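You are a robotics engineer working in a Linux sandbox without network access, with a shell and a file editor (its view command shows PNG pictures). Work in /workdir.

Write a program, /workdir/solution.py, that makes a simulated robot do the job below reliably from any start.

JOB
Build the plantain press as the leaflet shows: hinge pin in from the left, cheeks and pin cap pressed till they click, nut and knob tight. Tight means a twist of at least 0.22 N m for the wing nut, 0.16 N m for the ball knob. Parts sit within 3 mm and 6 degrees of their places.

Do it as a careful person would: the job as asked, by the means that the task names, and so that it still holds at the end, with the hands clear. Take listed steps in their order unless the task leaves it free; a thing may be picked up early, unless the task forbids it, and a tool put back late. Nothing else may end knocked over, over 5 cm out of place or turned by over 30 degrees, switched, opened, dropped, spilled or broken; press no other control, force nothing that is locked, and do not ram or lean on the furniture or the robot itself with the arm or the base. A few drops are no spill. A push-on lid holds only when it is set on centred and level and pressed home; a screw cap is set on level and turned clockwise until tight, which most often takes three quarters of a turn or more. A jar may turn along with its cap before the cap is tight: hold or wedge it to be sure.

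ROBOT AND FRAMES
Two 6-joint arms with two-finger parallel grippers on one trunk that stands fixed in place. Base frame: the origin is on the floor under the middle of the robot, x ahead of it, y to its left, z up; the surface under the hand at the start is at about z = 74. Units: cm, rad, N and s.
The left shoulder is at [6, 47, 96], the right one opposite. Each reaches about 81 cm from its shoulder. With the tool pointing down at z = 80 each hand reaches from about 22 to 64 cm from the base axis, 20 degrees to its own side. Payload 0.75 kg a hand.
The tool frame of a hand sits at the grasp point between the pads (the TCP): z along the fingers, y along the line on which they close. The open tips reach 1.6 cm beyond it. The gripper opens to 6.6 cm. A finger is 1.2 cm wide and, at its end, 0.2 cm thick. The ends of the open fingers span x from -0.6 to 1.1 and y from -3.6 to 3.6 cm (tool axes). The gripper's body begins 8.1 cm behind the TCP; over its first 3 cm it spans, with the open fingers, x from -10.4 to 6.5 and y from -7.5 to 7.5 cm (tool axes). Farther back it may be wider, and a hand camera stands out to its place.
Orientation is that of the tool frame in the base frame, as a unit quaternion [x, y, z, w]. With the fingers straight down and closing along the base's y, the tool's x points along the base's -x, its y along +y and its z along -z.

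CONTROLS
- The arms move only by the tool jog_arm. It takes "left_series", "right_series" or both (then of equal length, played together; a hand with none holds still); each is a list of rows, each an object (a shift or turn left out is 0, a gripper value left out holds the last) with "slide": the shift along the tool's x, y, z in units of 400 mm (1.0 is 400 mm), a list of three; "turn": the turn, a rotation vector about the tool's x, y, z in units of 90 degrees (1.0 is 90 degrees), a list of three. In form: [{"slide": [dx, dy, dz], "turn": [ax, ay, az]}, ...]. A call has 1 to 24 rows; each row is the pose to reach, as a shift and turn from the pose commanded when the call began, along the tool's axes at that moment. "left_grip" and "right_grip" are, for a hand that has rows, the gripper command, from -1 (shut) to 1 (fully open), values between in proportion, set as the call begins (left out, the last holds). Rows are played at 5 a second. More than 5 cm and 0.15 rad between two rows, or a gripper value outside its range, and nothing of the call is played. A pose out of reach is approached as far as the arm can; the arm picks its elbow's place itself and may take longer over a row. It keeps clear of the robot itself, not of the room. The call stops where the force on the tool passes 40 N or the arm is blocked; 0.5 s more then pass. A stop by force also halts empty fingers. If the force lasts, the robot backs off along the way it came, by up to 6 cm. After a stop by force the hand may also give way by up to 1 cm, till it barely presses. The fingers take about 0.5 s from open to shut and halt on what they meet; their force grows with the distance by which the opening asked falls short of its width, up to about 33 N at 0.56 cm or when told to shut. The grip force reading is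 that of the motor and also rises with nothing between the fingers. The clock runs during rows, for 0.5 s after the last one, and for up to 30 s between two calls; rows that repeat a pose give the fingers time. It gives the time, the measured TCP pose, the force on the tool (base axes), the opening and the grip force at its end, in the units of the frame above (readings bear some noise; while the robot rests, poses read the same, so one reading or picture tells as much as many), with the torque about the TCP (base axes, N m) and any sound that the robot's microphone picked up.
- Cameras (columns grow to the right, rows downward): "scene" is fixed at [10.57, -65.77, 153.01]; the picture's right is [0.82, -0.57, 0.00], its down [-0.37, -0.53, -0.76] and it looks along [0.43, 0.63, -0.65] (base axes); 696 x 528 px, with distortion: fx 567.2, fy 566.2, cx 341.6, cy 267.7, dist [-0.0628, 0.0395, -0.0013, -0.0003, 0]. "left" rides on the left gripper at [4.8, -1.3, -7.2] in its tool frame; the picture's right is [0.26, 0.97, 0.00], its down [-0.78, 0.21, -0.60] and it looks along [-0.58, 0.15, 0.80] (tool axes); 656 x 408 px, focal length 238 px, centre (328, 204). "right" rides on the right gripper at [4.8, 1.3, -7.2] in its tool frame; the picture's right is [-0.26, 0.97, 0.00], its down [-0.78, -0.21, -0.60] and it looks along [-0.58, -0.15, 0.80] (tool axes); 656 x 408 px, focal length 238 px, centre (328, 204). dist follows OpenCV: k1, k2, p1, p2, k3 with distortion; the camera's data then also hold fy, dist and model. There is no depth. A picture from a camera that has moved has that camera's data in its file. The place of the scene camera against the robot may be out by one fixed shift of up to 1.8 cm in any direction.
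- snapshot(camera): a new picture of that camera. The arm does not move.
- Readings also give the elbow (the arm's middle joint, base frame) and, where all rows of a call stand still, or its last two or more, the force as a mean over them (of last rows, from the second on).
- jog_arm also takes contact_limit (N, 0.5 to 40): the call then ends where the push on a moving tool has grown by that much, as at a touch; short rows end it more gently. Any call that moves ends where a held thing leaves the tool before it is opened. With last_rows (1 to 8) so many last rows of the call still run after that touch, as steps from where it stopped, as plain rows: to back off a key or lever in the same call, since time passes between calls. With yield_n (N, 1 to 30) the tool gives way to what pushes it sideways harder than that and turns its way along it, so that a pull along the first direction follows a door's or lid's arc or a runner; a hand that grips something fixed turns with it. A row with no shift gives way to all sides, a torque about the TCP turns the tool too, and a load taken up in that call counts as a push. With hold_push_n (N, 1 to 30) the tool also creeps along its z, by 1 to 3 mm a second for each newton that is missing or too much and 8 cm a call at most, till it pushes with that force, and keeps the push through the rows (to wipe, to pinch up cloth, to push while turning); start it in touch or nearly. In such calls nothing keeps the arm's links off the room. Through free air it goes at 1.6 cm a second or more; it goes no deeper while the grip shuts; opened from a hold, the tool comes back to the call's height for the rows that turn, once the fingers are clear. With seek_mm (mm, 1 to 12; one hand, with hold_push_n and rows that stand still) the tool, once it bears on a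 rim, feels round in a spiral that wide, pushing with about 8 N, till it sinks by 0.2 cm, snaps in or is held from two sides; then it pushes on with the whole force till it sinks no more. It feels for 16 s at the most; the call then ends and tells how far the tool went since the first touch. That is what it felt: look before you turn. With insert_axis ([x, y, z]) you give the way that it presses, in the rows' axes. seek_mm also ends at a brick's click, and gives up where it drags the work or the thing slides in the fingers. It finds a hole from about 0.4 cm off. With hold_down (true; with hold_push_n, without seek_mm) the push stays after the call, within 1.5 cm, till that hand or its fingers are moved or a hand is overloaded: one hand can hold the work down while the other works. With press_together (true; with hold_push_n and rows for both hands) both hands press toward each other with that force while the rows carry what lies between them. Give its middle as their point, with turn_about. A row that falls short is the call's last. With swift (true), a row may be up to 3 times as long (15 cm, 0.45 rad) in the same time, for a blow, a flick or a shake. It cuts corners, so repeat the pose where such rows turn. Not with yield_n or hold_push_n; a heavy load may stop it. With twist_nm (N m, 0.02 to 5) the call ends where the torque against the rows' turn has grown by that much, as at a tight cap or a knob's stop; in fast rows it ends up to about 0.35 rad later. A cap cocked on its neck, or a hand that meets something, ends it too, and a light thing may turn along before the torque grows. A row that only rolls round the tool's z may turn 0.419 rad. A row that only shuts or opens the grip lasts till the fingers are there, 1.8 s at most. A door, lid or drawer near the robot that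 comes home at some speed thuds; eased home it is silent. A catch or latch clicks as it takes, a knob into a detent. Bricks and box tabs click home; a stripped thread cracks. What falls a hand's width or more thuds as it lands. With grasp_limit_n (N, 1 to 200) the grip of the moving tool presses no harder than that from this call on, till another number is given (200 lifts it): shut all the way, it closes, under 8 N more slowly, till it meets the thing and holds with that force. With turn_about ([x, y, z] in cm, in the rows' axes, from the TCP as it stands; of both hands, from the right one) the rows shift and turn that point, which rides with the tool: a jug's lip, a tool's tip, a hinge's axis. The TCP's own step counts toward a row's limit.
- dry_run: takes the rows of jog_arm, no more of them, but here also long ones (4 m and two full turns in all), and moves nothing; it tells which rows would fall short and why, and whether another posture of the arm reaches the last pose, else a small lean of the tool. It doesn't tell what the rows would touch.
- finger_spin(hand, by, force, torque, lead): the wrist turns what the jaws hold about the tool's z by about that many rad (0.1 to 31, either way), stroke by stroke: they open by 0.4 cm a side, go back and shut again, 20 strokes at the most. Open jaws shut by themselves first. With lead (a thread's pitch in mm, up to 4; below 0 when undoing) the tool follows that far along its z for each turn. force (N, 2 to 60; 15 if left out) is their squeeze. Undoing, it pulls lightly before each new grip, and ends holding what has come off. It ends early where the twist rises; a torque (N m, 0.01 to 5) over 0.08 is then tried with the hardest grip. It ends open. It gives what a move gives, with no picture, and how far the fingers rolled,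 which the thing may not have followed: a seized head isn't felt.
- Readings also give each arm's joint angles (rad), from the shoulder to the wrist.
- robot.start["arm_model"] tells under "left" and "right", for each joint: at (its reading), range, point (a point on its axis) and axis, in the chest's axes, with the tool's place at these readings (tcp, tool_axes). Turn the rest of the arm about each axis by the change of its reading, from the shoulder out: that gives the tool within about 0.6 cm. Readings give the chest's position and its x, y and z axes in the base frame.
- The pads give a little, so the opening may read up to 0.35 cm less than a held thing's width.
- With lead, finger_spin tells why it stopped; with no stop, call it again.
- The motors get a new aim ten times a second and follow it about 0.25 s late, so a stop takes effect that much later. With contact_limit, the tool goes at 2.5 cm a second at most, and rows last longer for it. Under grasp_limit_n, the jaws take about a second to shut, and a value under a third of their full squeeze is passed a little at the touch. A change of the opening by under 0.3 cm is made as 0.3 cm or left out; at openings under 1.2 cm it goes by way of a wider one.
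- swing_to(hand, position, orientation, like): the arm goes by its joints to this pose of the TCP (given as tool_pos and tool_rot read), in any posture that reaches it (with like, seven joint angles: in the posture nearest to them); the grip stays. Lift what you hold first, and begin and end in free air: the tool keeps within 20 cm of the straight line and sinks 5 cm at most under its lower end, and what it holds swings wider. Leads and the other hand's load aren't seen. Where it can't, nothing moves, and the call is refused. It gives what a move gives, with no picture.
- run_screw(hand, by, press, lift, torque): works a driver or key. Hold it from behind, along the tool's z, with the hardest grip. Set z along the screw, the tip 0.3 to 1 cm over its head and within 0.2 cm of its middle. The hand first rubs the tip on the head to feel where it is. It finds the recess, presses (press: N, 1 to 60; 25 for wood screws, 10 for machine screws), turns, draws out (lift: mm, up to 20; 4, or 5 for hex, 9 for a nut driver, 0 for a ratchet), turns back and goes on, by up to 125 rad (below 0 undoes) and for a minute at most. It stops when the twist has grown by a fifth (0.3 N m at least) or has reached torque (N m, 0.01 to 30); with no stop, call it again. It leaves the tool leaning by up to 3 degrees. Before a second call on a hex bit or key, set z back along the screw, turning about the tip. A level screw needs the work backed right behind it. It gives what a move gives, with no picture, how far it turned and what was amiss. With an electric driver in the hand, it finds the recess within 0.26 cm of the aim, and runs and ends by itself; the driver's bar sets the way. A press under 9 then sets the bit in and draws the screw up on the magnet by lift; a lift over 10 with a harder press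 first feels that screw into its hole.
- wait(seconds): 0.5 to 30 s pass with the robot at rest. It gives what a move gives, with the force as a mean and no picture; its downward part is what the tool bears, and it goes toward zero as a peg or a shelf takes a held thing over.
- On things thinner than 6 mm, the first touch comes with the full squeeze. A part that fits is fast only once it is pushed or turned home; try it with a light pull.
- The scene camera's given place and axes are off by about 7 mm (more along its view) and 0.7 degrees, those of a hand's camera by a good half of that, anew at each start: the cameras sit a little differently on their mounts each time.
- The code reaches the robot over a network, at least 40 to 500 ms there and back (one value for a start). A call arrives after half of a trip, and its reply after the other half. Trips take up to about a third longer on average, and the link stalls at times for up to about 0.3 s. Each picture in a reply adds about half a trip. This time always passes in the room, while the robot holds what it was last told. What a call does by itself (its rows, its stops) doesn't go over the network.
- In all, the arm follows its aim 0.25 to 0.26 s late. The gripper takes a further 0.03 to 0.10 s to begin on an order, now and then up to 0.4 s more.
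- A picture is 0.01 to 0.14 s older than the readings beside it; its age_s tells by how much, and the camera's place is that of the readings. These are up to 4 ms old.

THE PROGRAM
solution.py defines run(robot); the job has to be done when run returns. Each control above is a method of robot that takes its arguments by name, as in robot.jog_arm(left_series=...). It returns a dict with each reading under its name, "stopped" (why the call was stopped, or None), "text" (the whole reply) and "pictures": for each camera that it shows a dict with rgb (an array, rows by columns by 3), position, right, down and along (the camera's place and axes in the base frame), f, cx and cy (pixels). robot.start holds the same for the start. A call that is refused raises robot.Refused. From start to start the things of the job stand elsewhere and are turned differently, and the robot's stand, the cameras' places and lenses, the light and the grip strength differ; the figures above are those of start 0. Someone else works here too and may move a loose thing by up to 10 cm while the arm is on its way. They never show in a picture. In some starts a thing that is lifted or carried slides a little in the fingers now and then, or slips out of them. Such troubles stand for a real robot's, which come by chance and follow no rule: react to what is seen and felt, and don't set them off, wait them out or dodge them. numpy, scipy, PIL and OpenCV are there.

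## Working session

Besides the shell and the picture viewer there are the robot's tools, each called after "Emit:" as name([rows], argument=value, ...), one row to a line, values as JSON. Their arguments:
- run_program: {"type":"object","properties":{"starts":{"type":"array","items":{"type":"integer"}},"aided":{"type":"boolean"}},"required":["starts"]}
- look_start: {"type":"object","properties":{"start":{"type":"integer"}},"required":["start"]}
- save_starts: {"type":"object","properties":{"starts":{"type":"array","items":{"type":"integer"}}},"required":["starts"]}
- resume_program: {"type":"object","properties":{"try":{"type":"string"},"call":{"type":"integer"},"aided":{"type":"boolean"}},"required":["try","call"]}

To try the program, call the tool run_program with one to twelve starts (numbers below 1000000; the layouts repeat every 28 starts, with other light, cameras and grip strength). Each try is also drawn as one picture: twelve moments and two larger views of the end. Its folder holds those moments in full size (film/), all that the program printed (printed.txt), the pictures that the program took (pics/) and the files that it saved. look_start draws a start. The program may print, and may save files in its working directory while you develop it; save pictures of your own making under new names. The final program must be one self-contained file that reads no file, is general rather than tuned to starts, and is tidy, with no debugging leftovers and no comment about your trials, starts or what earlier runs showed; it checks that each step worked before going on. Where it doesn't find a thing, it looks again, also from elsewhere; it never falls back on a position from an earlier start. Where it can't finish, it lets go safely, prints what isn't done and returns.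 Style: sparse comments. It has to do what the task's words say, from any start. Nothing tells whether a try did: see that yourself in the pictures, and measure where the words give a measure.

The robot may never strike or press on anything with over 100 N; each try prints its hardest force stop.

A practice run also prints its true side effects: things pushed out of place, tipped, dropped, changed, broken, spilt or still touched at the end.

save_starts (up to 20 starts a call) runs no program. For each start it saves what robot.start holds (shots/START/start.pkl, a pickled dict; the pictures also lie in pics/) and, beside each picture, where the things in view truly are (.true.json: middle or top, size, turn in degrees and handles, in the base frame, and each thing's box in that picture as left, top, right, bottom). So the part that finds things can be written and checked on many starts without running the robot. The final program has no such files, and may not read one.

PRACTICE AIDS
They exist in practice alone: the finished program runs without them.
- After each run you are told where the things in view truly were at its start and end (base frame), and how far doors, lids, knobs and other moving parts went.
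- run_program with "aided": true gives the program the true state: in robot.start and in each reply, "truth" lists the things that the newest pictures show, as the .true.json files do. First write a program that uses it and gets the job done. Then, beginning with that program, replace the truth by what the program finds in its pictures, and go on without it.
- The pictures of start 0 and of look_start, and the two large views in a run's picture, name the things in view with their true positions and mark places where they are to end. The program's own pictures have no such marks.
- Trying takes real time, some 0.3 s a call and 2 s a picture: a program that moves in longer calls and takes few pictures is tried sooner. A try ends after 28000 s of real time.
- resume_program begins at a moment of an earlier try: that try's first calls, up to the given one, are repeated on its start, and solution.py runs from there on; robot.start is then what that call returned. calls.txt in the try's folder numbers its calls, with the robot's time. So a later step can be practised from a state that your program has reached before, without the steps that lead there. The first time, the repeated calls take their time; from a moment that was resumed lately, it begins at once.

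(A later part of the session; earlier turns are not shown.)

```bash
cd /workdir && sed -n 226,440p src/g_job.py
```

```text
                best = min(best, (cost + self.plan_rest(arm, part, spots[arm], *plan)[0], (arm, *plan)), key=lambda t: t[0])
        if best[1] is None:
            raise Lost(f'the {part} lies out of reach', part, pose)
        note('turning', part, best[0], best[1][0].side, dg(pose @ best[1][1]), *best[1][2:])
        return best[1]

    def find(self, arm, part, view=None, least=0.3):
        """Looks at the part where it last sat."""
        holder, seat = self.sits[part]
        view = view or self.snap(arm)
        riders = [p for p in self.load(holder) if p == part or part == 'lever' and p in ON_LEVER and part in self.home]
        under = self.look(arm, holder, view, riders)
        under = self.pose(holder) if under is None else under
        if part in self.home:
            near, far = spreads((0.06, 0.1, 0.01), (0.1, 0.1, 1.2)), spreads((0.15, 0.4, 0.01), (0.1, 0.1, 4))
        else:
            near, far = spreads((0.1, 0.1, 0.04), (0.4, 0.4, 1.5)), spreads(0.4, (3, 3, 6))
        pose, share = self.sight(arm, view, part, under @ seat, near)
        if share < 0.8:
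            turns = spins('z', range(-90, 90, 20)) if (part, holder) == ('nut', 'base') else AS_IS
            others = [self.sight(arm, view, part, under @ seat @ T, far, 20) for T in turns]
            pose, share = max([(pose, share)] + [(T, s - 0.12) for T, s in others], key=lambda t: t[1])
        note('find', part, share, dg(inv(under @ shift(*PARTS[part][2 if holder == 'base' else 1])) @ pose))
        if share < least:
            raise Lost(f'the {part} is not where it was', part, under @ seat)
        if share > 0.45:
            for p in riders:
                self.sits[p] = holder, inv(under) @ pose @ inv(seat) @ self.sits[p][1]
        return pose

    def overlook(self, arm, point, heights, aside=0, stray=Shape()):
        """A picture from the first of these heights that has room, with the point just short of the fingertips."""
        def pose(height, yaw, tilt):
            tool = hand(0, 0, TABLE + height, np.degrees(np.arctan2(outward[1], outward[0])) + yaw, tilt)
            camera = tool @ arm.mount
            ray = camera[:3, :3] @ [0, -0.33, 1]
            return shift(*(point - camera[:3, 3] - ray * (TABLE + 2 - camera[2, 3]) / ray[2])[:2]) @ tool

        outward, points, obstacles = point - arm.points[1], gripper(arm, arm.width), self.obstacles(None, point) + stray
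        poses = [pose(height, yaw, tilt) for height in heights for yaw in (aside, aside / 2, 0) for tilt in (0, 10, 20)]
        goal = next((T for T in poses if strain(arm, shift(z=-1) @ T, points, obstacles) < 5), pulled_in(arm, poses[-1]))
        self.clear_way(arm)
        self.travel(arm, goal)
        view = self.snap(arm)
        self.look(arm, self.nearest(point), view)
        return view

    def scan(self, part, point, heights, aside=0, stray=Shape()):
        arm = getattr(self, HANDLING[part].side)
        if norm((point - arm.points[1])[:2]) > 64:
            arm = min(self.left, self.right, key=lambda a: norm(point - a.points[1]))
        arm.grip(FULL_OPENING, 1)
        view = self.overlook(arm, point, heights, aside, stray)
        camera, others = arm.pose @ arm.mount, self.surroundings(arm)
        arm.move(raised(arm, arm.pose))
        return Scan(view, camera, SHAPES[part], others, np.r_[point[:2], TABLE + 2])

    def locate(self, part):
        """Searches for a part that has been moved or has fallen, first round where it was last."""
        last, (board, place, _) = self.lost[part], PARTS[part]
        near = [middle(part, last) + (x, y, 0) for x, y in ((0, 0), (-8, 0), (8, 0), (0, -14), (0, 14))]
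        far = [np.array([x, y, TABLE]) for x in (32, 46, 60) for y in (-30, -9, 13, 35, 56)]
        guesses = [self.pose(board) @ shift(*place), self.release_of(part), last]
        studied = [(0, shift())]
        for count, centre in enumerate(near + sorted(far, key=lambda p: norm(p - near[0]))):
            centre[:2], enough = np.clip(centre[:2], (25, -30), (68, 56)), max(0.32 - 0.03 * count, 0.17)
            for score, pose in self.spots([self.scan(part, centre, [19])], part, centre, 14, guesses)[:3]:
                point = middle(part, pose)
                note('spot', part, count, score, point)
                if score > enough > studied[0][0] and all(norm(middle(part, T) - point) > 2 for _, T in studied):
                    scans = [self.scan(part, point, (8, 11, 14, 18), aside, SHAPES[part].at(pose)) for aside in (50, -50)]
                    studied = best_first(studied + [self.study(scans, part, point, guesses)])
                    note('locate', part, count, studied[0][0], dg(studied[0][1]))
            score, pose = studied[0]
            if score > enough:
                holder = self.nearest(middle(part, pose))
                self.sits[part] = holder, inv(self.pose(holder)) @ pose
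                del self.lost[part]
                return
        raise Trouble(f'the {part} is nowhere to be seen')

    def check_hold(self, arm, view, swivels=SWIVELS):
        """Measures where the part sits in the fingers. The pads square it up, but it may slide or swivel between them."""
        gripped, fits = shift(*-PINCH) @ arm.gripped, []
        slip = untwist(shift(*-PINCH) @ arm.in_hand @ inv(gripped)) * [1, 0, 1, 0, 1, 0]
        for sunk, swivel in [(0, swivel) for swivel in swivels] + [(sunk, 0) for sunk in (0.3, 0.6, 0.9, 1.3, -0.3)]:
            if sunk and max(share for share, _ in fits) > 0.6:
                break
            held = shift(*sunk * arm.pose[2, :3] * [-1, 0, -1]) @ turn('y', swivel) @ twist(slip) @ gripped
            give = moved_spread(spreads((0.1, 0.06, 0.1), (1, 1.8, 1)), held)
            pose, share = self.sight(arm, view, arm.held, arm.pose @ shift(*PINCH) @ held, give, 10)
            fits.append((share - 0.05 * (swivel != 0) - 0.002 * abs(swivel) - 0.1 * (sunk != 0), pose))
            if fits[-1][0] > 0.92:
                break
        share, pose = max(fits, key=lambda t: t[0])
        note('hold', share, len(fits), arm.width, dg(shift(*-PINCH) @ inv(arm.pose) @ pose @ inv(gripped)))
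        if share > 0.6:
            arm.in_hand = inv(arm.pose) @ pose

    def take(self, arm, part, grip, width):
        """Grips a part and lifts it; a pin or cap that is part of the way in is drawn out first."""
        how, pose, opening = HANDLING[part], self.whereabouts(part), min(width + 1.6, FULL_OPENING)
        top = carry(pose, SHAPES[part].corners())[:, 2].max() - carry(pose @ grip, PINCH)[2] + 1.0
        self.left.heard = self.right.heard = ''
        self.clear_way(arm)
        arm.grip(opening, 1)
        self.travel(arm, pulled_in(arm, shift(z=top + 4) @ pose @ grip))
        arm.move(pulled_in(arm, shift(z=top + 0.4) @ self.find(arm, part) @ grip), pace=1.2)
        pose = self.find(arm, part)
        try:
            arm.move(pulled_in(arm, shift(z=top) @ pose @ grip), pose @ grip, pace=0.8)
            arm.settle(pose @ grip, PINCH, DOWNWARD, 0.09)
        except Trouble:
            arm.snags.append(pose @ grip)
            raise
        note('at grip', dg(inv(pose @ grip) @ arm.pose))
        arm.grip(0, 5)
        note('width', arm.width)
        if abs(arm.width - width + 0.1) > 0.45:
            arm.grip(opening)
            raise Lost(f'the fingers have missed the {part}', part, pose)
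        to_go, aside = self.off_seat(part)
        arm.held, arm.in_hand, arm.gripped = part, inv(arm.pose) @ pose, inv(grip)
        del self.sits[part]
        if how.way is not DOWNWARD and aside < 1 and 0 < to_go < how.rims[0][0]:
            arm.move(shift(*self.pose('base')[:3, :3] @ how.way * (to_go - how.rims[0][0] - 1)) @ arm.pose, pace=0.5, free=False)
        arm.move(shift(z=1.0) @ arm.pose, shift(z=2.5) @ arm.pose, pulled_in(arm, shift(z=6) @ arm.pose), pace=0.7, free=False)
        self.check_hold(arm, self.snap(arm))

    def put_down(self, arm, tilt=None):
        """Sets the held part on the table. It may roll or tip there, so it counts as lost."""
        part = arm.held
        spot = self.free_spot(arm, getattr(self, HANDLING[part].side))
        cost, rest = self.plan_rest(arm, part, spot, inv(arm.in_hand), arm.width, tilt)
        note('rest', part, cost, dg(rest), dg(rest @ inv(arm.in_hand)))
        self.clear_way(arm)
        self.travel(arm, pulled_in(arm, shift(z=4) @ rest @ inv(arm.in_hand)))
        view = self.snap(arm)
        self.check_hold(arm, view)
        self.look(arm, self.nearest(rest[:3, 3]), view)
        goal = rest @ inv(arm.in_hand)
        arm.move(shift(z=1) @ goal, pace=0.8)
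        arm.settle(shift(z=0.6) @ goal, PINCH, DOWNWARD, 0.3)
        arm.move(shift(z=-0.3) @ goal, pace=0.25, free=False)
        note('put', dg(inv(rest) @ arm.pose @ arm.in_hand), arm.force)
        arm.held, self.lost[part] = None, rest
        arm.grip(min(arm.width + 2.5, FULL_OPENING))
        arm.move(pulled_in(arm, shift(z=7) @ arm.pose), pace=1.0)

    def prepare(self, arm, part, place):
        """The grip with which a part can be brought to a place; if it lies awkwardly, it is put right first."""
        for attempt in range(5):
            if not fallen(self.whereabouts(part)):
                grip, cost = self.plan_grip(arm, part, place)
                if cost < 25 + 15 * attempt:
                    return grip, HANDLING[part].width
            helper, grip, width, tilt = self.plan_turning(part, attempt > 0)
            self.take(helper, part, grip, width)
            self.put_down(helper, tilt)
            self.locate(part)
        raise Trouble(f'the {part} does not lie so that it can be taken')

    def aim_part(self, arm, turned, afresh=False, entered=False):
        """Looks at the held part and the base; returns the tool's pose that puts the part in its seat."""
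        view = self.snap(arm)
        self.check_hold(arm, view, (0,) if entered else SWIVELS)
        if arm.held == 'knob' or afresh and arm.held in HOSTS:
            self.find(arm, HOSTS[arm.held][0], view, 0)
        return self.see(arm, 'base', view) @ self.seat_of(arm.held) @ turned @ inv(arm.in_hand)

    def lay_lever(self, arm):
        """Lays the lever across the base, where both hands reach it."""
        self.travel(arm, pulled_in(arm, shift(z=9) @ self.pose('base') @ LEVER_REST @ inv(arm.in_hand)))
        for height in (4.5, 1.0, -0.1):
            view = self.snap(arm)
            self.check_hold(arm, view)
            self.look(arm, 'base', view)
            arm.move(shift(z=height) @ self.pose('base') @ LEVER_REST @ inv(arm.in_hand), pace=0.7, free=height > 0)
        self.let_go(arm)

    def insert(self, arm, part):
        """Carries the held part over and feeds it in. If that fails, it is drawn back the way it came."""
        how = HANDLING[part]
        _, turned = self.best_turn(arm, part, self.release_of(part), inv(arm.in_hand), how.width + 0.8,
                                   ROUND if part == 'nut' else how.turns)
        way = self.pose('base')[:3, :3] @ how.way
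        outside = shift(*-(how.rims[0][0] + 1.5) * way)
        self.travel(arm, pulled_in(arm, shift(z=2) @ shift(*-way) @ outside @ self.place_of(part) @ turned @ inv(arm.in_hand)))
        arm.move(outside @ self.aim_part(arm, turned, afresh=True), pace=0.8)
        start = arm.pose
        try:
            goal = self.aim_part(arm, turned, afresh=True)
            for k, (rim, point) in enumerate(how.rims):
                goal = self.pass_rim(arm, goal, turned, rim, point, k > 0)
            arm.move(shift(*(0.1 - how.short) * way) @ goal, pace=0.3, free=False)
            self.aim_part(arm, turned, entered=True)
            note('down', err(arm, self.place_of(part) @ turned @ inv(arm.in_hand), point), arm.force)
        except Trouble:
            arm.move(shift(*((start - arm.pose)[:3, 3] @ way) * way) @ arm.pose, pace=0.5, free=False)
            raise

    def pass_rim(self, arm, goal, turned, rim, point, inside):
        """Gets a point of the held part past the mouth of a hole, rim short of the seat. Returns the goal as last seen."""
        def short(distance):
            return shift(*aside - distance * way) @ goal

        def tip():
            return carry(arm.in_hand, point)

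        def to_go():
            return (carry(goal, tip()) - carry(arm.pose, tip())) @ way

        how = HANDLING[arm.held]
        way, upright = self.pose('base')[:3, :3] @ how.way, how.way is DOWNWARD
        for attempt, miss in enumerate(MISSES):
```

```bash
cd /workdir && cat src/d_arm.py src/b_models.py; cat dbg.py
```

```text
class Trouble(Exception):
    pass


class Lost(Trouble):
    """A part is no longer where it was thought to be."""

    def __init__(self, text, part, pose):
        super().__init__(text)
        self.part, self.pose = part, pose


DOWN = turn('y', 180)
JOINTS = [0, 1, 3, 4, 5, 6]
FINE_JOINTS = [1, 3, 4]
STIFFNESS = np.array([70, 265, 227, 35, 58, 25.0])
FULL_OPENING = 6.6


def hand(x, y, z, yaw=0.0, tilt=0.0):
    """Tool pose with the fingers down, leaning by tilt toward the heading yaw, where its camera looks."""
    return shift(x, y, z) @ turn('z', yaw) @ turn('y', -tilt) @ DOWN


class Arm:
    """Moves in true poses: it makes up for the joints' offsets (fix) and for their friction (slack)."""

    def __init__(self, robot, side):
        self.robot, self.side = robot, side
        model, chest = robot.start['arm_model'][side], np.array(robot.start['chest position'])
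        self.zero, self.limits = np.array(model['at'])[JOINTS], np.array(model['range'])[JOINTS]
        self.points = np.array(model['point'])[JOINTS] + chest
        self.axes = np.array(model['axis'])[JOINTS]
        self.axes /= norm(self.axes, axis=1)[:, None]
        self.tool = frame(*np.array(model['tool_axes']), model['tcp'] + chest)
        self.fix = np.zeros(9)
        self.slack = np.c_[[0, -18, -8, 0, 0, 0], [5.5, 13, 7, 2, 2.5, 5]] * 1e-3
        self.doubt = np.array([np.diag([3e-3 + 0.3 * abs(sag), 0.2 * band]) ** 2 for sag, band in self.slack])
        self.held, self.in_hand, self.gripped, self.busy, self.heard, self.snags = None, None, None, False, '', []
        self.read(robot.start)
        self.aim = self.forward(self.q)[0]
        picture = robot.start['pictures'][side]
        self.mount = inv(self.aim) @ View(picture, None).pose
        self.grey = table_tone(picture['rgb'])

    def forward(self, q):
        T, axes, points = np.eye(4), [], []
        for axis, point, change in zip(self.axes, self.points, q - self.zero):
            axes.append(T[:3, :3] @ axis)
            points.append(carry(T, point))
            T = T @ shift(*point) @ twist(np.r_[0, 0, 0, axis * change]) @ shift(*-point)
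        T = T @ self.tool
        return T, np.c_[np.cross(axes, T[:3, 3] - points), axes].T

    def backward(self, goal, q):
        scale = np.r_[1, 1, 1, 20, 20, 20]
        for _ in range(25):
            T, jacobian = self.forward(q)
            error, jacobian = scale * np.r_[goal[:3, 3] - T[:3, 3], untwist(goal @ inv(T))[3:]], scale[:, None] * jacobian
            if norm(error) < 1e-3:
                break
            step = np.linalg.solve(jacobian.T @ jacobian + 0.02 * np.eye(6), jacobian.T @ error)
            q = q + step / max(1, abs(step).max() / 0.3)
        return q

    def posture(self, goal):
        """Rough joints for a pose, with the elbow up and the wrist not flipped."""
        x, y, z = carry(goal, [0, 0, -20]) - self.points[1]
        bearing, rise, fold = np.arctan2(y, x), np.arctan2(z, np.hypot(x, y)), np.arccos(min(norm([x, y, z]) / 60.6, 1))
        forearm = Rotation.from_euler('ZY', [bearing, np.pi / 2 - rise + fold])
        roll, pitch, spin = (forearm.inv() * Rotation.from_matrix(goal[:3, :3])).as_euler('ZYZ')
        sense = self.axes[0, 2]
        return np.array([sense * bearing, 1.375 - rise - fold, 0.196 + 2 * fold, sense * roll, pitch, sense * spin])

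    def joints(self, goal, near):
        return self.backward(shift(*-self.fix[6:]) @ goal, near + self.fix[:6]) - self.fix[:6]

    def true_pose(self, q, fix):
        return shift(*fix[6:]) @ self.forward(q + fix[:6])[0]

    @property
    def pose(self):
        return self.true_pose(self.q, self.fix)

    def stretch(self, goal):
        """Distance from the shoulder to the wrist; the straight arm has 60.6."""
        return norm(carry(goal, [0, 0, -20]) - self.points[1] - self.fix[6:])

    def read(self, reply):
        key = self.side + '_'
        T = shift(*reply[key + 'tool_pos'])
        T[:3, :3] = Rotation.from_quat(reply[key + 'tool_rot']).as_matrix()
        self.q = self.backward(T, np.array(reply[key + 'joint angles'])[JOINTS])
        self.width = reply[key + 'width']
        self.force = np.array(reply.get(key + 'mean force', reply[key + 'ft_force']))
        self.moment = np.array(reply[key + 'moment'])
        self.heard += ' '.join(line for line in reply['text'].splitlines() if line.startswith('heard'))

    def rows(self, poses):
        rows = [untwist(inv(self.aim) @ T) for T in poses]
        return [{'slide': (v[:3] / 40).tolist(), 'turn': (v[3:] / (np.pi / 2)).tolist()} for v in rows]

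    def poses(self, aims):
        poses = [self.aim]
        for q in aims:
            last, T = poses[-1], self.forward(q)[0]
            step = untwist(inv(last) @ T)
            count = int(max(norm(step[:3]) / 4.5, norm(step[3:]) / 0.14)) + 1
            poses += [between(last, T, s / count) for s in range(1, count + 1)]
        return np.array(poses[1:])

    def after(self, reply, aim):
        self.read(reply)
        self.aim = aim
        if reply['stopped']:
            self.take_over()
        if self.held and self.width < 0.4:
            part, self.held = self.held, None
            raise Lost(f'the {part} has left the fingers', part, self.pose @ self.in_hand)
        return reply['stopped']

    def take_over(self):
        """Makes the commanded pose a known one; rows count from it."""
        q = self.q + self.slack[:, 0]
        self.aim = self.forward(q)[0]
        self.read(self.robot.swing_to(hand=self.side, position=self.aim[:3, 3].tolist(), like=np.insert(q, 2, 0).tolist(),
                                      orientation=Rotation.from_matrix(self.aim[:3, :3]).as_quat().tolist()))

    def play(self, aims, **options):
        """Sends joint aims, at most 24 to a call. Returns why they were stopped, or None."""
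        poses = self.poses(aims)
        for part in np.array_split(poses, -(-len(poses) // 24)):
            stopped = self.after(self.robot.jog_arm(**{self.side + '_series': self.rows(part)}, **options), part[-1])
            if stopped:
                return stopped

    def path(self, goals, pace):
        """Joint aims along straight lines, each ahead of its joint by the friction; also the last joints."""
        start, q, way, aims = self.pose, self.q, np.zeros(6), []
        for goal in goals:
            move = untwist(inv(start) @ goal)
            count = int(max(norm(move[:3]) / pace, norm(move[3:]) / 0.08, 0) * 1.25) + 1
            for s in np.arange(1, count + 1) / count:
                q, last = self.joints(between(start, goal, s - 0.25 * np.sin(2 * np.pi * s) / (2 * np.pi)), q), q
                way = np.clip(way + (q - last) / 1.5e-3, -1, 1)
                aims.append(q + self.slack[:, 0] + way * self.slack[:, 1])
            start = goal
        if norm(self.true_pose(q, self.fix)[:3, 3] - start[:3, 3]) > 0.5:
            raise Trouble(f'the {self.side} hand cannot reach {start[:3, 3].round()}')
        return aims, q, way

    def learn(self, q, way, travel, noise):
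        """Updates each joint's sag and friction from how far it fell short of q."""
        self.doubt[:, 0, 0] += (2e-4 + min(travel, 0.7) * np.array([1, 5, 3, 2, 2, 1]) * 1e-3) ** 2
        self.doubt[:, 1, 1] += (0.02 * self.slack[:, 1]) ** 2
        for j in np.flatnonzero(abs(way) == 1):
            h = np.array([1, way[j]])
            gain = self.doubt[j] @ h / (h @ self.doubt[j] @ h + noise ** 2)
            self.slack[j] += gain * np.clip(q[j] - self.q[j], -0.015, 0.015)
            self.doubt[j] -= np.outer(gain, h @ self.doubt[j])

    def move(self, *goals, pace=2.5, free=True):
        """Goes through the goals at pace cm to a row; free means that nothing should be touched."""
        aims, q, way = self.path(goals, pace)
        travel = abs(q - self.q).max()
        rest = q + self.slack[:, 0] + 0.3 * way * self.slack[:, 1]
        stopped = self.play(aims + [aims[-1], rest])
        if free and stopped:
            raise Trouble(f'the {self.side} hand has met something')
        if free:
            self.learn(q, way, travel, 2.5e-3 if pace < 1.3 else 5e-3)

    def swings(self, point):
        """How a point of the tool moves with each joint."""
        T, jacobian = self.forward(self.q + self.fix[:6])
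        return jacobian[:3] + np.cross(jacobian[3:].T, T[:3, :3] @ point).T

    def fine_step(self, point, step):
        """Turns of the shoulder and the wrist that shift this point of the tool; the other joints stay stuck."""
        jacobian, change = self.swings(point)[:, FINE_JOINTS], np.zeros(6)
        change[FINE_JOINTS] = np.linalg.solve(jacobian.T @ jacobian + 4 * np.eye(3), jacobian.T @ step)
        return change

    def creep(self, change):
        lead, still = np.where(abs(change) > 8e-4, np.sign(change), 0) * self.slack[:, 1], self.q + self.slack[:, 0]
        count = 2 + int(abs(change).max() / 6e-3)
        aims = [still + lead + change * s / count for s in range(1, count + 1)]
        return self.play(aims + [aims[-1], aims[-1] - 0.7 * lead])

    def settle(self, goal, point, way, within):
        """Brings a point of the tool to its place, most exactly across the direction way."""
        place = carry(goal, point)
        for attempt in range(6):
            miss = place - carry(self.pose, point)
            if attempt and norm(miss) > 1.0:
                raise Trouble(f'the {self.side} hand is held up')
            if norm(miss) > 0.35 or angle(inv(goal) @ self.pose) > 1.0:
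                self.move(goal, pace=0.5)
            elif norm(miss - 0.7 * (miss @ way) * way / (way @ way)) > within:
                self.creep(self.fine_step(point, miss))
            else:
                break

    def leaning(self, q, force):
        """Joint aims that press with this force (base axes) on what holds the tool at q."""
        push = self.forward(q)[1][:3].T @ force / 100 / STIFFNESS
        return q + self.slack[:, 0] + push

    def stir(self, point, place, way, force, radius):
        """Presses lightly along way while a point of the tool circles about a place."""
        across = np.linalg.svd(way[None])[2][1:]
        off = across.T @ across @ (place - carry(self.pose, point))
        start = self.leaning(self.q, force * way)
        start += np.clip((start - self.q - self.slack[:, 0]) / 2e-3, -1, 1) * self.slack[:, 1]
        circles = [radius * (0.3 + 0.7 * s) * np.array([np.cos(19 * s), np.sin(19 * s)]) for s in np.linspace(0, 1, 21)]
        return self.play([start + self.fine_step(point, off + c @ across) for c in circles] + [start, start])

    def opening(self, width):
        return {self.side + '_grip': float(np.clip(2 * width / FULL_OPENING - 1, -1, 1))}

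    def grip(self, width, rows=4):
        return self.play([self.q + self.slack[:, 0]] * rows, **self.opening(width))

    def roll(self, q, degrees, wait, **options):
        """Holds the joint aims q for some rows, then turns the hand clockwise."""
        start, count = self.forward(q)[0], int(abs(degrees) / 23) + 1
        poses = [start] * wait + [start @ turn('z', degrees * s / count) for s in range(1, count + 1)]
        return self.after(self.robot.jog_arm(**{self.side + '_series': self.rows(poses)}, **options), poses[-1])

TABLE = 74.0
TRUNK_FRONT = 19.0
ALONG_Y = turn('x', -90)


def finger(side):
    blade = [(x, y, 1.524) for x in (0.825, -0.15) for y in (0, 0.213)]
    blade += [(1.8, 0.55, -3.94), (-2.72, 0.712, -5.556), (1.824, 2.4, -3.447), (-2, 3, -5.8)]
    knuckle = [(1.756 + 0.974 * np.cos(a), y - 0.097 * np.sin(a), -5.223 + 0.974 * np.sin(a) + 0.099 * y)
               for y in (0.75, 2.637) for a in np.arange(32) * np.pi / 16]
    root = [(x, y, z) for x, z in ((2.4, -5.9), (2.4, -7.0), (-2.4, -5.9), (-2.4, -8.0)) for y in (0.9, 2.7)]
    return [solid(np.multiply(points, [1, side, 1]), 'finger') for points in (blade, knuckle, root)]


FINGERS = finger(-1), finger(1)


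def fingers(width, pieces=(0, 1, 2)):
    return sum((FINGERS[k][i].at(shift(0, (k - 0.5) * width)) for k in (0, 1) for i in pieces), Shape())


def wing(side):
    outline = ((0.8, 0.35), (1.55, 0.6), (1.97, 1.45), (1.98, 1.95), (1.6, 2.05), (1.17, 1.8), (0.8, 1.35))
    return solid([(x, side * y, z) for y, z in outline for x in (-0.18, 0.18)], 'steel')


CHEEK = (box(4.35, 1.36, (1.5, 8.03), 'green') + box(2.95, 1.0, (0, 1.5), 'steel')
         + rod(0.92, (-0.69, 0.69), 'slot').at(shift(z=6.1) @ ALONG_Y))
PLINTH = solid([(a * (12 - inset), b * (5.98 - inset), z) for a in (-1, 1) for b in (-1, 1)
                for inset, z in ((0, 0.17), (0, 2.33), (0.1, 2.4))], 'green')
RACK = box(5.2, 2.5, (1.0, 2.9), 'oak')
SHAPES = {
    'base': (PLINTH + rod(4.58, (2.4, 2.41), 'slot').at(shift(1.0))
             + rod(1.28, (2.4, 2.41), 'slot').at(shift(-5.5))
             + box(3.05, 1.07, (2.4, 2.41), 'slot').at(shift(8.5, 2.6))
             + box(3.05, 1.07, (2.4, 2.41), 'slot').at(shift(8.5, -2.6))),
    'press board': (box(25, 24, (0.1, 1.05), 'oak') + RACK.at(shift(7.5, 8.5)) + RACK.at(shift(7.5, 2.5))
                    + rod(2.2, (1.0, 2.7), 'oak').at(shift(-8, 6))),
    'lever board': box(25, 24, (0.1, 1.05), 'oak'),
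    'right cheek': CHEEK,
    'left cheek': CHEEK,
    'cup': rod(5.82, (0.6, 2.59), 'white') + rod(4.4, (0, 0.6), 'white') + rod(4.95, (2.59, 2.6), 'hollow'),
    'stop': lathe(((1.09, 1.3), (1.09, 4.55), (0.95, 4.7)), 'black') + lathe(((0.45, 0), (0.58, 0.2), (0.58, 1.3)), 'steel', 16),
    'punch': (lathe(((1.56, 0), (2.21, 1.45), (2.21, 3.0)), 'beech') + box(1.2, 1.2, (3.0, 4.75), 'steel')
              + rod(0.78, (4.75, 7.25), 'steel')),
    'lever': (box((-13.58, 9.27), 3.62, (0, 2.19), 'beech') + box(1.33, 1.33, (2.19, 2.2), 'bore')
              + rod(0.92, (-1.82, 1.82), 'bore').at(shift(7.5, 0, 1.1) @ ALONG_Y)
              + rod(0.76, (2.19, 3.8), 'steel').at(shift(-11.8))),
    'pin': (lathe(((0.28, -7.95), (0.4, -7.65), (0.4, 0)), 'steel', 16) + rod(1.78, (0.03, 1.18), 'steel')).at(ALONG_Y),
    'cap': (lathe(((0.85, -1.8), (0.985, -1.6), (0.985, -0.02)), 'red') + rod(0.88, (-0.02, -0.01), 'socket')).at(ALONG_Y),
    'washer': rod(2.71, (0, 0.49), 'brass') + rod(1.02, (0.49, 0.5), 'bore'),
    'nut': rod(1.73, (0, 1.19), 'steel') + rod(0.9, (-0.01, 1.2), 'bore') + wing(-1) + wing(1),
    'knob': ball(3.72, 3.15, 'black') + rod(2.42, (0.06, 1.9), 'black'),
}
HOLDERS = ['base', 'press board', 'lever board']

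# Part: its board, its place on that board, its place on the base.
PARTS = {
    'right cheek': ('press board', (7.5, 2.5, 1.4), (8.5, -2.6, 0.9)),
    'left cheek': ('press board', (7.5, 8.5, 1.4), (8.5, 2.6, 0.9)),
    'cup': ('press board', (7.5, -6, 1.3), (1, 0, 1.8)),
    'stop': ('press board', (-8, 6, 1.4), (-5.5, 0, 1.1)),
    'punch': ('press board', (-7, -6, 1.2), (1, 0, 2.9)),
    'lever': ('lever board', (1.8, -7.5, 2.2), (1, 0, 5.9)),
    'pin': ('press board', (-0.58, 6.27, 2.8), (8.5, 3.3, 7.0)),
    'cap': ('lever board', (-8, 8.4, 2.2), (8.5, -3.6, 7.0)),
    'washer': ('lever board', (-8, 1, 2.12), (1, 0, 8.1)),
    'nut': ('lever board', (0, 6, 1.2), (1, 0, 8.6)),
    'knob': ('lever board', (7.5, 4.5, 1.2), (-10.8, 0, 8.1)),
}
# Part: the part that it goes onto, and where on that one.
HOSTS = {'cap': ('pin', (0, -6.9, 0)), 'washer': ('punch', (0, 0, 5.2)), 'nut': ('punch', (0, 0, 5.7)),
         'knob': ('lever', (-11.8, 0, 2.2))}


def laid_down(part, pose):
    """The part turned as in pose, resting on a top at z = 0, with its middle over the origin."""
    corners = carry(pose, SHAPES[part].corners())
    low, high = corners.min(0), corners.max(0)
    return shift(*-(low + high)[:2] / 2, -low[2]) @ pose


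def middle(part, pose):
    corners = SHAPES[part].corners()
    return carry(pose, (corners.min(0) + corners.max(0)) / 2)


def attitudes(part, step):
    """The turns of a part that look different, about step degrees apart, each laid down."""
    span = {'lever': 360, 'left cheek': 180, 'right cheek': 180, 'nut': 180, 'punch': 90}.get(part, 1)
    return [turn('z', yaw) @ laid_down(part, turn('x', tilt - 90 * (part in ('pin', 'cap'))) @ turn('z', spin))
            for tilt in range(0, 181, step) for spin in range(0, span, step)
            for yaw in np.linspace(0, 360, int(360 / step * np.sin(np.radians(tilt))) + 1, endpoint=False)]

# ---- development hooks ----
import pickle, time, traceback, base64, zlib
np.set_printoptions(precision=2, suppress=True, linewidth=170)
FITS, CLOCK, NSNAP, LOG = [], [0, 0], [0], []
_fit, _snap, _play = View.fit, Scene.snap, Arm.play
def fit_(self, shape, prior, spread, others, reach, start=None, step=4, fewest=8):
    r = _fit(self, shape, prior, spread, others, reach, start, step, fewest)
    if shape.solids[0][3] != 'finger':
        self.fits.append((shape.solids, prior, spread, others.solids, reach, r[0], r[1]))
        self.fits[:] = self.fits[-6:]
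    return r
def snap_(self, arm):
    v = _snap(self, arm); v.fits = []
    FITS.append(dict(call=CLOCK[0], side=arm.side, rgb=v.rgb, grey=v.grey, fits=v.fits, mount=arm.mount, width=arm.width, pose=arm.pose, held=arm.held, in_hand=arm.in_hand, sits=dict(self.sits), state=self.state.copy(), q=arm.q))
    return v
def play_(self, aims, **o):
    q = self.q.copy(); r = _play(self, aims, **o)
    LOG.append(dict(side=self.side, call=CLOCK[0], clock=CLOCK[1], q0=q, aims=np.array(aims), q=self.q.copy(), held=self.held, o=o, stopped=r, raw={k:v for k,v in self.robot.last.items() if k.startswith(self.side)}, force=self.force, moment=self.moment, J=self.forward(self.q)[1], slack=self.slack.copy()))
    return r
View.fit, Scene.snap, Arm.play = fit_, snap_, play_
LOUD = ['FAIL', 'GAVE UP', 'RESULT']
SHOWN = []
def note(*a):
    line = ' '.join([f'[{CLOCK[0]} {CLOCK[1]:.0f}s v{len(FITS)-1}]'] + [str(round(float(x), 2) if isinstance(x, (float, np.floating)) else x) for x in a])
    open('notes.txt', 'a').write(line + '\n')
    if a and isinstance(a[0], str) and (a[0] in LOUD or a[0].startswith('Traceback')) or 'force on the tool' in line: print(line[:200], flush=True)
def dg(T):
    if T is None: return None
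    v = untwist(T); return np.r_[v[:3], np.degrees(v[3:])]
def err(arm, goal, point):
    return dg(inv(goal @ arm.in_hand @ shift(*point)) @ arm.pose @ arm.in_hand @ shift(*point))
class Spy:
    def __init__(s, r): s.r = r; s.start = r.start; s.Refused = r.Refused; s.last = r.start
    def __getattr__(s, n):
        def f(**k):
            out = getattr(s.r, n)(**k); CLOCK[0] += 1; CLOCK[1] = out.get('clock', CLOCK[1])
            if 'clock' in out: s.last = out
            extra = [l for l in out['text'].split('\n') if l and not l.startswith(('clock', 'left_', 'right_', 'chest', 'left joints', 'right joints', 'taken', 'stops so far'))]
            if extra: note('DONE' if 'snap' in extra[0] else '', 'ROBOT', n, [l.replace('; the commanded pose is now the measured one','')[:230] for l in extra])
            return out
        return f
def checkpoint(S, name):
    d = {k: v for k, v in S.__dict__.items() if k not in ('robot', 'left', 'right')}
    arms = [{k: v for k, v in a.__dict__.items() if k != 'robot'} for a in (S.left, S.right)]
    pickle.dump((CLOCK[0], d, arms), open(f'ck_{name.replace(" ", "_")}.pkl', 'wb')); note('checkpoint', name)
def restore(robot, cls):
    CLOCK[0], d, arms = pickle.loads(zlib.decompress(base64.b64decode(CHECKPOINT)))
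    S = cls.__new__(cls); S.__dict__.update(d); S.robot = robot
    S.left, S.right = Arm.__new__(Arm), Arm.__new__(Arm)
    for a, d in zip((S.left, S.right), arms): a.__dict__.update(d); a.robot = robot
    S.left.fix, S.right.fix = S.state[:9], S.state[9:18]; S.__dict__.setdefault('lost', {}); [a.__dict__.setdefault('snags', []) for a in (S.left, S.right)]
    return S
def dump():
    for f in FITS: f['rgb'] = cv2.imencode('.png', f['rgb'])[1] if f['rgb'].ndim == 3 else f['rgb']
    pickle.dump(FITS, open('fits.pkl', 'wb')); pickle.dump(LOG, open('log.pkl', 'wb'))
def run(robot):
    try: main(Spy(robot))
    except Exception: note('FAIL', *[l.strip() for l in traceback.format_exc().splitlines() if l.strip()[0] not in '~^'][-7:])
    finally: dump()
```

```bash
cd /workdir && cat src/a_geom.py src/c_vision.py
```

```text
"""Builds the plantain press with two arms, guided by the hand cameras.

Every thing is a set of convex solids whose edges are fitted to the pictures. Poses are 4 x 4 matrices, in cm.
"""
from collections import namedtuple

import cv2
import numpy as np
from scipy.spatial import ConvexHull
from scipy.spatial.transform import Rotation

inv = np.linalg.inv
norm = np.linalg.norm


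def shift(x=0.0, y=0.0, z=0.0):
    T = np.eye(4)
    T[:3, 3] = x, y, z
    return T


def twist(v):
    T = shift(*v[:3])
    T[:3, :3] = Rotation.from_rotvec(v[3:]).as_matrix()
    return T


def untwist(T):
    return np.r_[T[:3, 3], Rotation.from_matrix(T[:3, :3]).as_rotvec()]


def turn(axis, degrees):
    return twist(np.r_[0, 0, 0, np.radians(degrees) * np.eye(3)['xyz'.index(axis)]])


def frame(x, y, z, origin):
    T = shift(*origin)
    T[:3, :3] = Rotation.from_matrix(np.stack([x, y, z], 1)).as_matrix()
    return T


def flat(x, y, yaw):
    return shift(x, y, TABLE) @ turn('z', yaw)


def between(A, B, s):
    return A @ twist(s * untwist(inv(A) @ B))


def spreads(lengths, degrees):
    return np.diag(np.r_[np.broadcast_to(lengths, 3), np.radians(np.broadcast_to(degrees, 3))] ** 2)


def moved_spread(spread, T):
    """The covariance of a frame's pose, for a second frame T that is fixed in it."""
    back = T[:3, :3].T
    A = np.block([[back, back @ np.cross(np.eye(3), T[:3, 3]).T], [np.zeros((3, 3)), back]])
    return A @ spread @ A.T


def carry(T, points):
    return np.asarray(points, float) @ T[:3, :3].T + T[:3, 3]


def lattice(n):
    return np.mgrid[-n:n + 1, -n:n + 1, -n:n + 1].reshape(3, -1).T


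def heading(T):
    return np.degrees(np.arctan2(T[1, 0] - T[0, 1], T[0, 0] + T[1, 1]))


def angle(T):
    return np.degrees(norm(untwist(T)[3:]))


class Shape:
    """Convex solids, each with its planes, its edges and a colour."""

    def __init__(self, solids=()):
        self.solids = list(solids)

    def __add__(self, other):
        return Shape(self.solids + other.solids)

    def at(self, T):
        back = inv(T)
        return Shape((planes @ back, carry(T, ends), sides, colour) for planes, ends, sides, colour in self.solids)

    def corners(self):
        return np.concatenate([ends.reshape(-1, 3) for _, ends, _, _ in self.solids])


def solid(points, colour):
    hull = ConvexHull(points)
    _, first, face = np.unique(hull.equations.round(4) + 0.0, axis=0, return_index=True, return_inverse=True)
    ends, sides = [], []
    for i, corners in enumerate(hull.simplices):
        for k, j in enumerate(hull.neighbors[i]):
            if j > i and face[i] != face[j]:
                ends.append(hull.points[np.delete(corners, k)])
                sides.append((face[i], face[j]))
    return Shape([(hull.equations[first], np.array(ends), np.array(sides), colour)])


def box(x, y, z, colour):
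    x, y = [(-v / 2, v / 2) if np.isscalar(v) else v for v in (x, y)]
    return solid([(a, b, c) for a in x for b in y for c in z], colour)


def lathe(profile, colour, sides=28):
    a = np.arange(sides) * 2 * np.pi / sides
    grow = 2 / (1 + np.cos(np.pi / sides))
    return solid([(grow * r * np.cos(t), grow * r * np.sin(t), z) for r, z in profile for t in a], colour)


def rod(diameter, z, colour):
    return lathe([(diameter / 2, z[0]), (diameter / 2, z[1])], colour, 28 if diameter > 1.5 else 16)


def ball(diameter, z, colour):
    a = np.linspace(-1.45, 1.45, 13)
    return lathe(zip(diameter / 2 * np.cos(a), z + diameter / 2 * np.sin(a)), colour, 24)


# Colours: log(red / green), log(blue / green) and log brightness against the table's, with their spreads.
COLOURS = {
    'table': ((0.0, 0.0, -0.25), (0.11, 0.16, 0.6)),
    'green': ((-0.6, -0.42, -0.9), (0.27, 0.24, 0.7)),
    'slot': ((-0.35, -0.35, -1.7), (0.3, 0.3, 0.6)),
    'oak': ((0.3, -0.62, -0.3), (0.12, 0.2, 0.7)),
    'beech': ((0.25, -0.38, -0.1), (0.12, 0.2, 0.6)),
    'bore': ((0.35, -0.45, -1.0), (0.2, 0.3, 0.6)),
    'white': ((0.02, -0.04, 0.15), (0.1, 0.15, 0.35)),
    'hollow': ((0.08, -0.12, -0.7), (0.16, 0.25, 0.8)),
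    'steel': ((0.02, -0.06, -0.15), (0.14, 0.25, 0.6)),
    'black': ((0.02, 0.0, -1.6), (0.18, 0.22, 0.42)),
    'red': ((1.1, -0.05, -0.6), (0.35, 0.2, 0.7)),
    'socket': ((0.85, -0.05, -1.5), (0.35, 0.2, 0.5)),
    'brass': ((0.22, -1.0, -0.3), (0.13, 0.25, 0.7)),
}
COLOURS['finger'] = COLOURS['black']
NAMES = list(COLOURS)
MEANS, SPREADS = np.array(list(COLOURS.values())).transpose(1, 0, 2)
TABLE_ID, FINGER_ID = NAMES.index('table'), NAMES.index('finger')
FINE_SLACK = 0.08


def tones(rgb):
    c = np.log(rgb + 8.0)
    return np.stack([c[..., 0] - c[..., 1], c[..., 2] - c[..., 1], np.log(rgb.mean(-1) + 8.0)], -1)


def table_tone(rgb):
    t = tones(cv2.blur(rgb, (5, 5))[::4, ::4].astype(np.float32)).reshape(-1, 3)
    t = t[(abs(t[:, 0] - 0.05) < 0.22) & (abs(t[:, 1] + 0.08) < 0.26) & (t[:, 2] > 4.2)]
    return np.median(t, 0) if len(t) > 200 else None


class View:
    """One picture. Shapes are given to it in the camera's frame."""

    def __init__(self, picture, grey):
        self.rgb = picture['rgb']
        self.image = cv2.GaussianBlur(self.rgb.astype(np.float32), (0, 0), 0.6)
        self.f = picture['f']
        self.centre = np.array([picture['cx'], picture['cy']]) - 0.5
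        self.size = np.array(self.rgb.shape[1::-1])
        self.pose = frame(*[picture[k] for k in ('right', 'down', 'along', 'position')])
        self.grey = grey

    def pixels(self, points):
        return self.f * points[..., :2] / np.maximum(points[..., 2:], 1e-3) + self.centre

    def rays(self, uv):
        return np.concatenate([(uv - self.centre) / self.f, np.ones_like(uv[..., :1])], -1)

    def inside(self, uv, margin=2):
        return ((uv > margin) & (uv < self.size - 1 - margin)).all(-1)

    def sample(self, uv):
        return cv2.remap(self.image, uv.astype(np.float32), None, cv2.INTER_LINEAR, borderMode=cv2.BORDER_REPLICATE)

    def likeness(self, rgb, colour):
        d = (tones(rgb) - self.grey - MEANS[colour]) / SPREADS[colour]
        return 1 / (1 + ((d ** 2).sum(-1) / 5) ** 3)

    def cast(self, shape, uv):
        """Depth, solid and colour that the model shows at these pixels."""
        rays = self.rays(uv)
        depth, owner = np.full(len(uv), np.inf), np.full(len(uv), -1)
        for i, (planes, ends, _, _) in enumerate(shape.solids):
            points, pick = ends.reshape(-1, 3), np.arange(len(uv))
            if points[:, 2].min() > 0.1:
                seen = self.pixels(points)
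                pick = pick[((uv >= seen.min(0)) & (uv <= seen.max(0))).all(1)]
            slope = rays[pick] @ planes[:, :3].T + 1e-12
            t = -planes[:, 3] / slope
            near, far = np.where(slope < 0, t, 0).max(1), np.where(slope > 0, t, np.inf).min(1)
            hit = (near < far) & (near > 0) & (near < depth[pick])
            depth[pick[hit]], owner[pick[hit]] = near[hit], i
        return depth, owner, np.array([NAMES.index(s[3]) for s in shape.solids] + [TABLE_ID])[owner]

    def edges(self, shape, others, step):
        """Points on the shape's visible edges, their normals in the picture and the colours on either side."""
        lines, owners = [], []
        for i, (planes, ends, sides, _) in enumerate(shape.solids):
            front = (planes[:, 3] > 0)[sides]
            sharp = (planes[sides[:, 0], :3] * planes[sides[:, 1], :3]).sum(1) < 0.6
            lines.append(ends[(front[:, 0] != front[:, 1]) | (front[:, 0] & sharp)])
            owners.append(np.full(len(lines[-1]), i))
        lines, owners = np.concatenate(lines), np.concatenate(owners)
        keep = lines[:, :, 2].max(1) > 1.6
        a, b, owners = lines[keep, 0], lines[keep, 1], owners[keep]
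        for p, q in ((a, b), (b, a)):
            cut = p[:, 2] < 1.5
            p[cut] += (q - p)[cut] * ((1.5 - p[cut, 2]) / (q - p)[cut, 2])[:, None]
        along = self.pixels(b) - self.pixels(a)
        length = norm(along, axis=1) + 1e-9
        marks = np.arange(step / 2, length.sum(), step)
        line = np.searchsorted(np.cumsum(length), marks)
        s = 1 - (np.cumsum(length)[line] - marks) / length[line]
        s = s * a[line, 2] / (s * a[line, 2] + (1 - s) * b[line, 2])
        points = a[line] + s[:, None] * (b - a)[line]
        keep = self.inside(self.pixels(points), 4)
        points, line = points[keep], line[keep]
        normal = (along / length[:, None])[line] @ [[0, 1], [-1, 0]]
        uv, whole = self.pixels(points), shape + others
        depth, owner, colour = [v.reshape(2, -1) for v in self.cast(whole, np.r_[uv - normal, uv + normal])]
        own = owner == owners[line]
        hidden = self.cast(whole, uv)[0] < points[:, 2] - 0.06
        keep = own.any(0) & ~hidden & ~(~own & (depth < points[:, 2] - 0.6)).any(0)
        if shape.solids[0][3] != 'finger':
            keep &= (self.cast(others, np.r_[uv - 3 * normal, uv + 3 * normal])[2] != FINGER_ID).reshape(2, -1).all(0)
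        keep &= (colour != FINGER_ID).any(0)
        return points[keep], normal[keep], colour[:, keep]

    def profile(self, uv, normal, colour, reach):
        """How well each place along each normal looks like the edge that is expected there."""
        t = np.arange(-reach - 3, reach + 3.1, 0.5)
        line = uv[:, None] + t[:, None] * normal[:, None]
        side = (normal @ [[0, 1.2], [-1.2, 0]])[:, None]
        rgb = (self.sample(line) + self.sample(line + side) + self.sample(line - side)) / 3
        before, after = rgb[:, 2:-10], rgb[:, 10:-2]
        slope = norm(rgb[:, 2:] - rgb[:, :-2], axis=-1)
        low, mid, high = slope[:, 4:-6], slope[:, 5:-5], slope[:, 6:-4]
        place = t[6:-6] + 0.25 * np.clip((high - low) / (2 * mid - low - high + 1e-6), -1, 1)
        contrast = norm(np.log((after + 12) / (before + 12)), axis=-1)
        score = ((mid >= low) & (mid > high)) * contrast ** 3 / (contrast ** 3 + 0.2 ** 3)
        first, second = colour[0][:, None], colour[1][:, None]
        beyond = [np.maximum(self.likeness(c, k), 0.25 * (k == TABLE_ID)) for c, k in ((before, first), (after, second))]
        expected = ((MEANS[second] - MEANS[first]) * (tones(after) - tones(before)) * [3, 3, 1]).sum(-1)
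        score *= beyond[0] * beyond[1] * np.where(first == second, 0.4, np.where(expected > 0, 1, 0.2))
        return place, score * self.inside(line[:, 6:-6])

    def fit(self, shape, prior, spread, others, reach, start=None, step=4, fewest=8):
        """Moves the shape's pose until its edges match. spread is the covariance of the prior, in the shape's
        own axes. Returns the pose, the share of the edges that were found and the covariance."""
        pose, weight = prior if start is None else start, inv(spread)
        for wide, narrow in ((reach, max(reach / 5, 1.5)), (max(reach / 3, 3), 1.2), (2.5, 0.7)):
            points, normal, colour = self.edges(shape.at(pose), others, step)
            if len(points) < 8:
                return prior, 0.0, spread
            place, score = self.profile(self.pixels(points), normal, colour, int(1.3 * wide) + 1)
            pull = self.f / points[:, 2:] * np.c_[normal, -(normal * points[:, :2]).sum(1) / points[:, 2]]
            pull = pull @ pose[:3, :3]
            jacobian = np.c_[pull, np.cross(carry(inv(pose), points), pull)]
            offset, move = untwist(inv(prior) @ pose), np.zeros(6)
            for sigma in np.geomspace(wide / 1.5, narrow, 10):
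                w = score * np.exp(-0.5 * ((place - (jacobian @ move)[:, None]) / sigma) ** 2)
                total = w.sum(1) + 1e-9
                trust = total / (total + 0.15) / max(0.5 * sigma, 1.0) ** 2 * step / 8
                info = jacobian.T @ (jacobian * trust[:, None]) + weight
                move = np.linalg.solve(info, jacobian.T @ (trust * (w * place).sum(1) / total) - weight @ offset)
            pose = pose @ twist(move)
        plain = colour[0] != colour[1]
        return pose, (total[plain] > 0.1).sum() / max(plain.sum(), fewest), inv(info)

    def candidates(self, camera, shape, others, yaws, count):
        """Likely places of a thing that lies on the table, from a plan view of its first solid's colour."""
        cell, corner = 0.4, np.array([15.0, -45.0])
        body = Shape(shape.solids[:1]).corners()
        plan = corner + cell * np.stack(np.meshgrid(np.arange(190), np.arange(270), indexing='ij'), -1)
        points = carry(inv(camera), np.dstack([plan, np.full(plan.shape[:2], TABLE + 0.75 * body[:, 2].max())]))
        uv = self.pixels(points)
        seen = self.inside(uv) & (points[..., 2] > 3)
        seen[seen] = self.cast(others, uv[seen])[2] != FINGER_ID
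        match = self.likeness(self.sample(uv), NAMES.index(shape.solids[0][3]))
        match = np.where(seen, 2 * match - 1, 0).astype(np.float32)
        half, found = int(norm(body[:, :2], axis=1).max() / cell) + 6, []
        for yaw in yaws:
            outline = cv2.convexHull((carry(turn('z', yaw), body)[:, 1::-1] / cell + half).round().astype(np.int32))
            inner = cv2.fillConvexPoly(np.zeros((2 * half + 1,) * 2, np.float32), outline, 1)
            rim = cv2.dilate(inner, np.ones((7, 7))) - inner
            score = cv2.filter2D(match, -1, inner / inner.sum() - 0.5 * rim / rim.sum(), borderType=cv2.BORDER_CONSTANT)
            peaks = (score == cv2.dilate(score, np.ones((half, half)))) & (score > 0.3)
            found += [(s, *xy, yaw) for s, xy in zip(score[peaks], plan[peaks])]
        best = []
        for _, x, y, yaw in sorted(found, reverse=True):
            if len(best) < count and all(np.hypot(x - a, y - b) > half * cell / 2 for a, b, _ in best):
                best.append((x, y, yaw))
        return best


class Scan:
    """A picture made ready for the search for a stray part: how much each pixel looks like an edge
    of each direction and of each of the part's colours. Edges of known things count for nothing."""

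    def __init__(self, view, camera, shape, others, point):
        self.view, self.camera, self.shape, self.others = view, camera, shape, others
        self.girth = 2 * np.sort(np.ptp(shape.corners(), axis=0))[1:].sum()
        self.cell = np.clip(self.girth / 60, 0.25, 0.8)
        uv = np.mgrid[2:view.size[1] + 2:4, 2:view.size[0] + 2:4][::-1].transpose(1, 2, 0)
        depth, _, colour = view.cast(others, uv.reshape(-1, 2))
        self.front = (depth + np.where(colour == NAMES.index('oak'), 1.0, 0.3)).reshape(uv.shape[:2])
        colours = sorted({NAMES.index(s[3]) for s in shape.solids})
        self.layer = np.array([colours.index(c) + 1 if c in colours else 0 for c in range(len(NAMES))])
        likes = [view.likeness(view.image, c).astype(np.float32) for c in colours]
        gx, gy = (cv2.Sobel(np.log(view.image + 12), -1, *order) / 3 for order in ((1, 0), (0, 1)))
        points, normals, _ = view.edges(others, Shape(), 1.5)
        cues = []
        for x, y in [(np.cos(a), np.sin(a)) for a in np.arange(16, dtype=np.float32) * np.pi / 8]:
            along, across = ((x * gx + y * gy) ** 2).sum(-1), ((x * gy - y * gx) ** 2).sum(-1)
            known = np.zeros_like(along)
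            known[tuple(view.pixels(points[abs(normals @ (x, y)) > 0.9]).round().astype(int).T[::-1])] = 0.7
            edge = np.minimum(along / (along + 5 * across + 0.16 ** 2), 1 - cv2.dilate(known, np.ones((7, 7))))
            behind = [cv2.warpAffine(like, np.array([[1, 0, 2 * x], [0, 1, 2 * y]]), edge.shape[::-1]) for like in likes]
            cues.append([(255 * edge * like).astype(np.uint8) for like in [1] + behind])
        self.cues = {}
        for slack in (self.cell, FINE_SLACK):
            kernel = np.ones((2 * int(min(slack * view.f / carry(inv(camera), point)[2], 6)) + 1,) * 2)
            self.cues[slack] = np.array([[cv2.dilate(cue, kernel) for cue in row] for row in cues])

    def score(self, pose, shifts, slack):
        """How much of the part shows at this pose, moved by each of the shifts; its edges may be off by slack."""
        view, pose = self.view, inv(self.camera) @ pose
        scale = view.f / max(pose[2, 3], 5)
        step = max(2 * slack * scale, 2)
        points, normal, colour = view.edges(self.shape.at(pose), Shape(), step)
        apart, (first, second) = view.pixels(points) - view.pixels(points)[:, None], self.layer[colour]
        across = (apart * normal).sum(-1)
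        twins = (abs(across) < 1.5 + 0.6 * step) & ((apart ** 2).sum(-1) - across ** 2 < 0.3 * step ** 2)
        weight = (1 + (first != second) * (first * second > 0)) / (twins & (abs(normal @ normal.T) > 0.9)).sum(0)
        way = np.round(np.arctan2(normal[:, 1], normal[:, 0]) * 8 / np.pi).astype(int)
        points = points + (shifts @ self.camera[:3, :3])[:, None]
        uv, cues = view.pixels(points), self.cues[slack]
        u, v = np.clip(uv + 0.5, 0, view.size - 1).astype(int).transpose(2, 0, 1)
        gain = np.minimum(cues[way % 16, first, v, u], cues[(way + 8) % 16, second, v, u]) / 255 - np.where(first == second, 0.1, 0.3)
        seen = view.inside(uv) & (points[..., 2] < self.front[v // 4, u // 4])
        return (seen * gain) @ weight * step / scale / self.girth


def best_first(tries):
    return sorted(tries, key=lambda t: -t[0])


def rank(scans, poses, shifts):
    """Each pose at the shift where it shows best, with its score."""
    scores = [np.mean([scan.score(pose, shifts, scan.cell) for scan in scans], 0) for pose in poses]
    return best_first((score.max(), shift(*shifts[score.argmax()]) @ pose) for score, pose in zip(scores, poses))


def refine(scans, pose):
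    """Fits a part to several pictures in turn; returns its score and its pose."""
    spread, scores = spreads(scans[0].cell, 8), []
    for scan in 2 * scans:
        pose, share, left = scan.view.fit(scan.shape, inv(scan.camera) @ pose, spread, scan.others, 8, step=2, fewest=40)
        pose, spread = scan.camera @ pose, left + spreads(0.12, 1.5)
        scores.append(scan.score(pose, np.zeros((1, 3)), FINE_SLACK)[0] + 0.4 * (share - 0.8))
    return np.mean(scores[len(scans):]), pose
```

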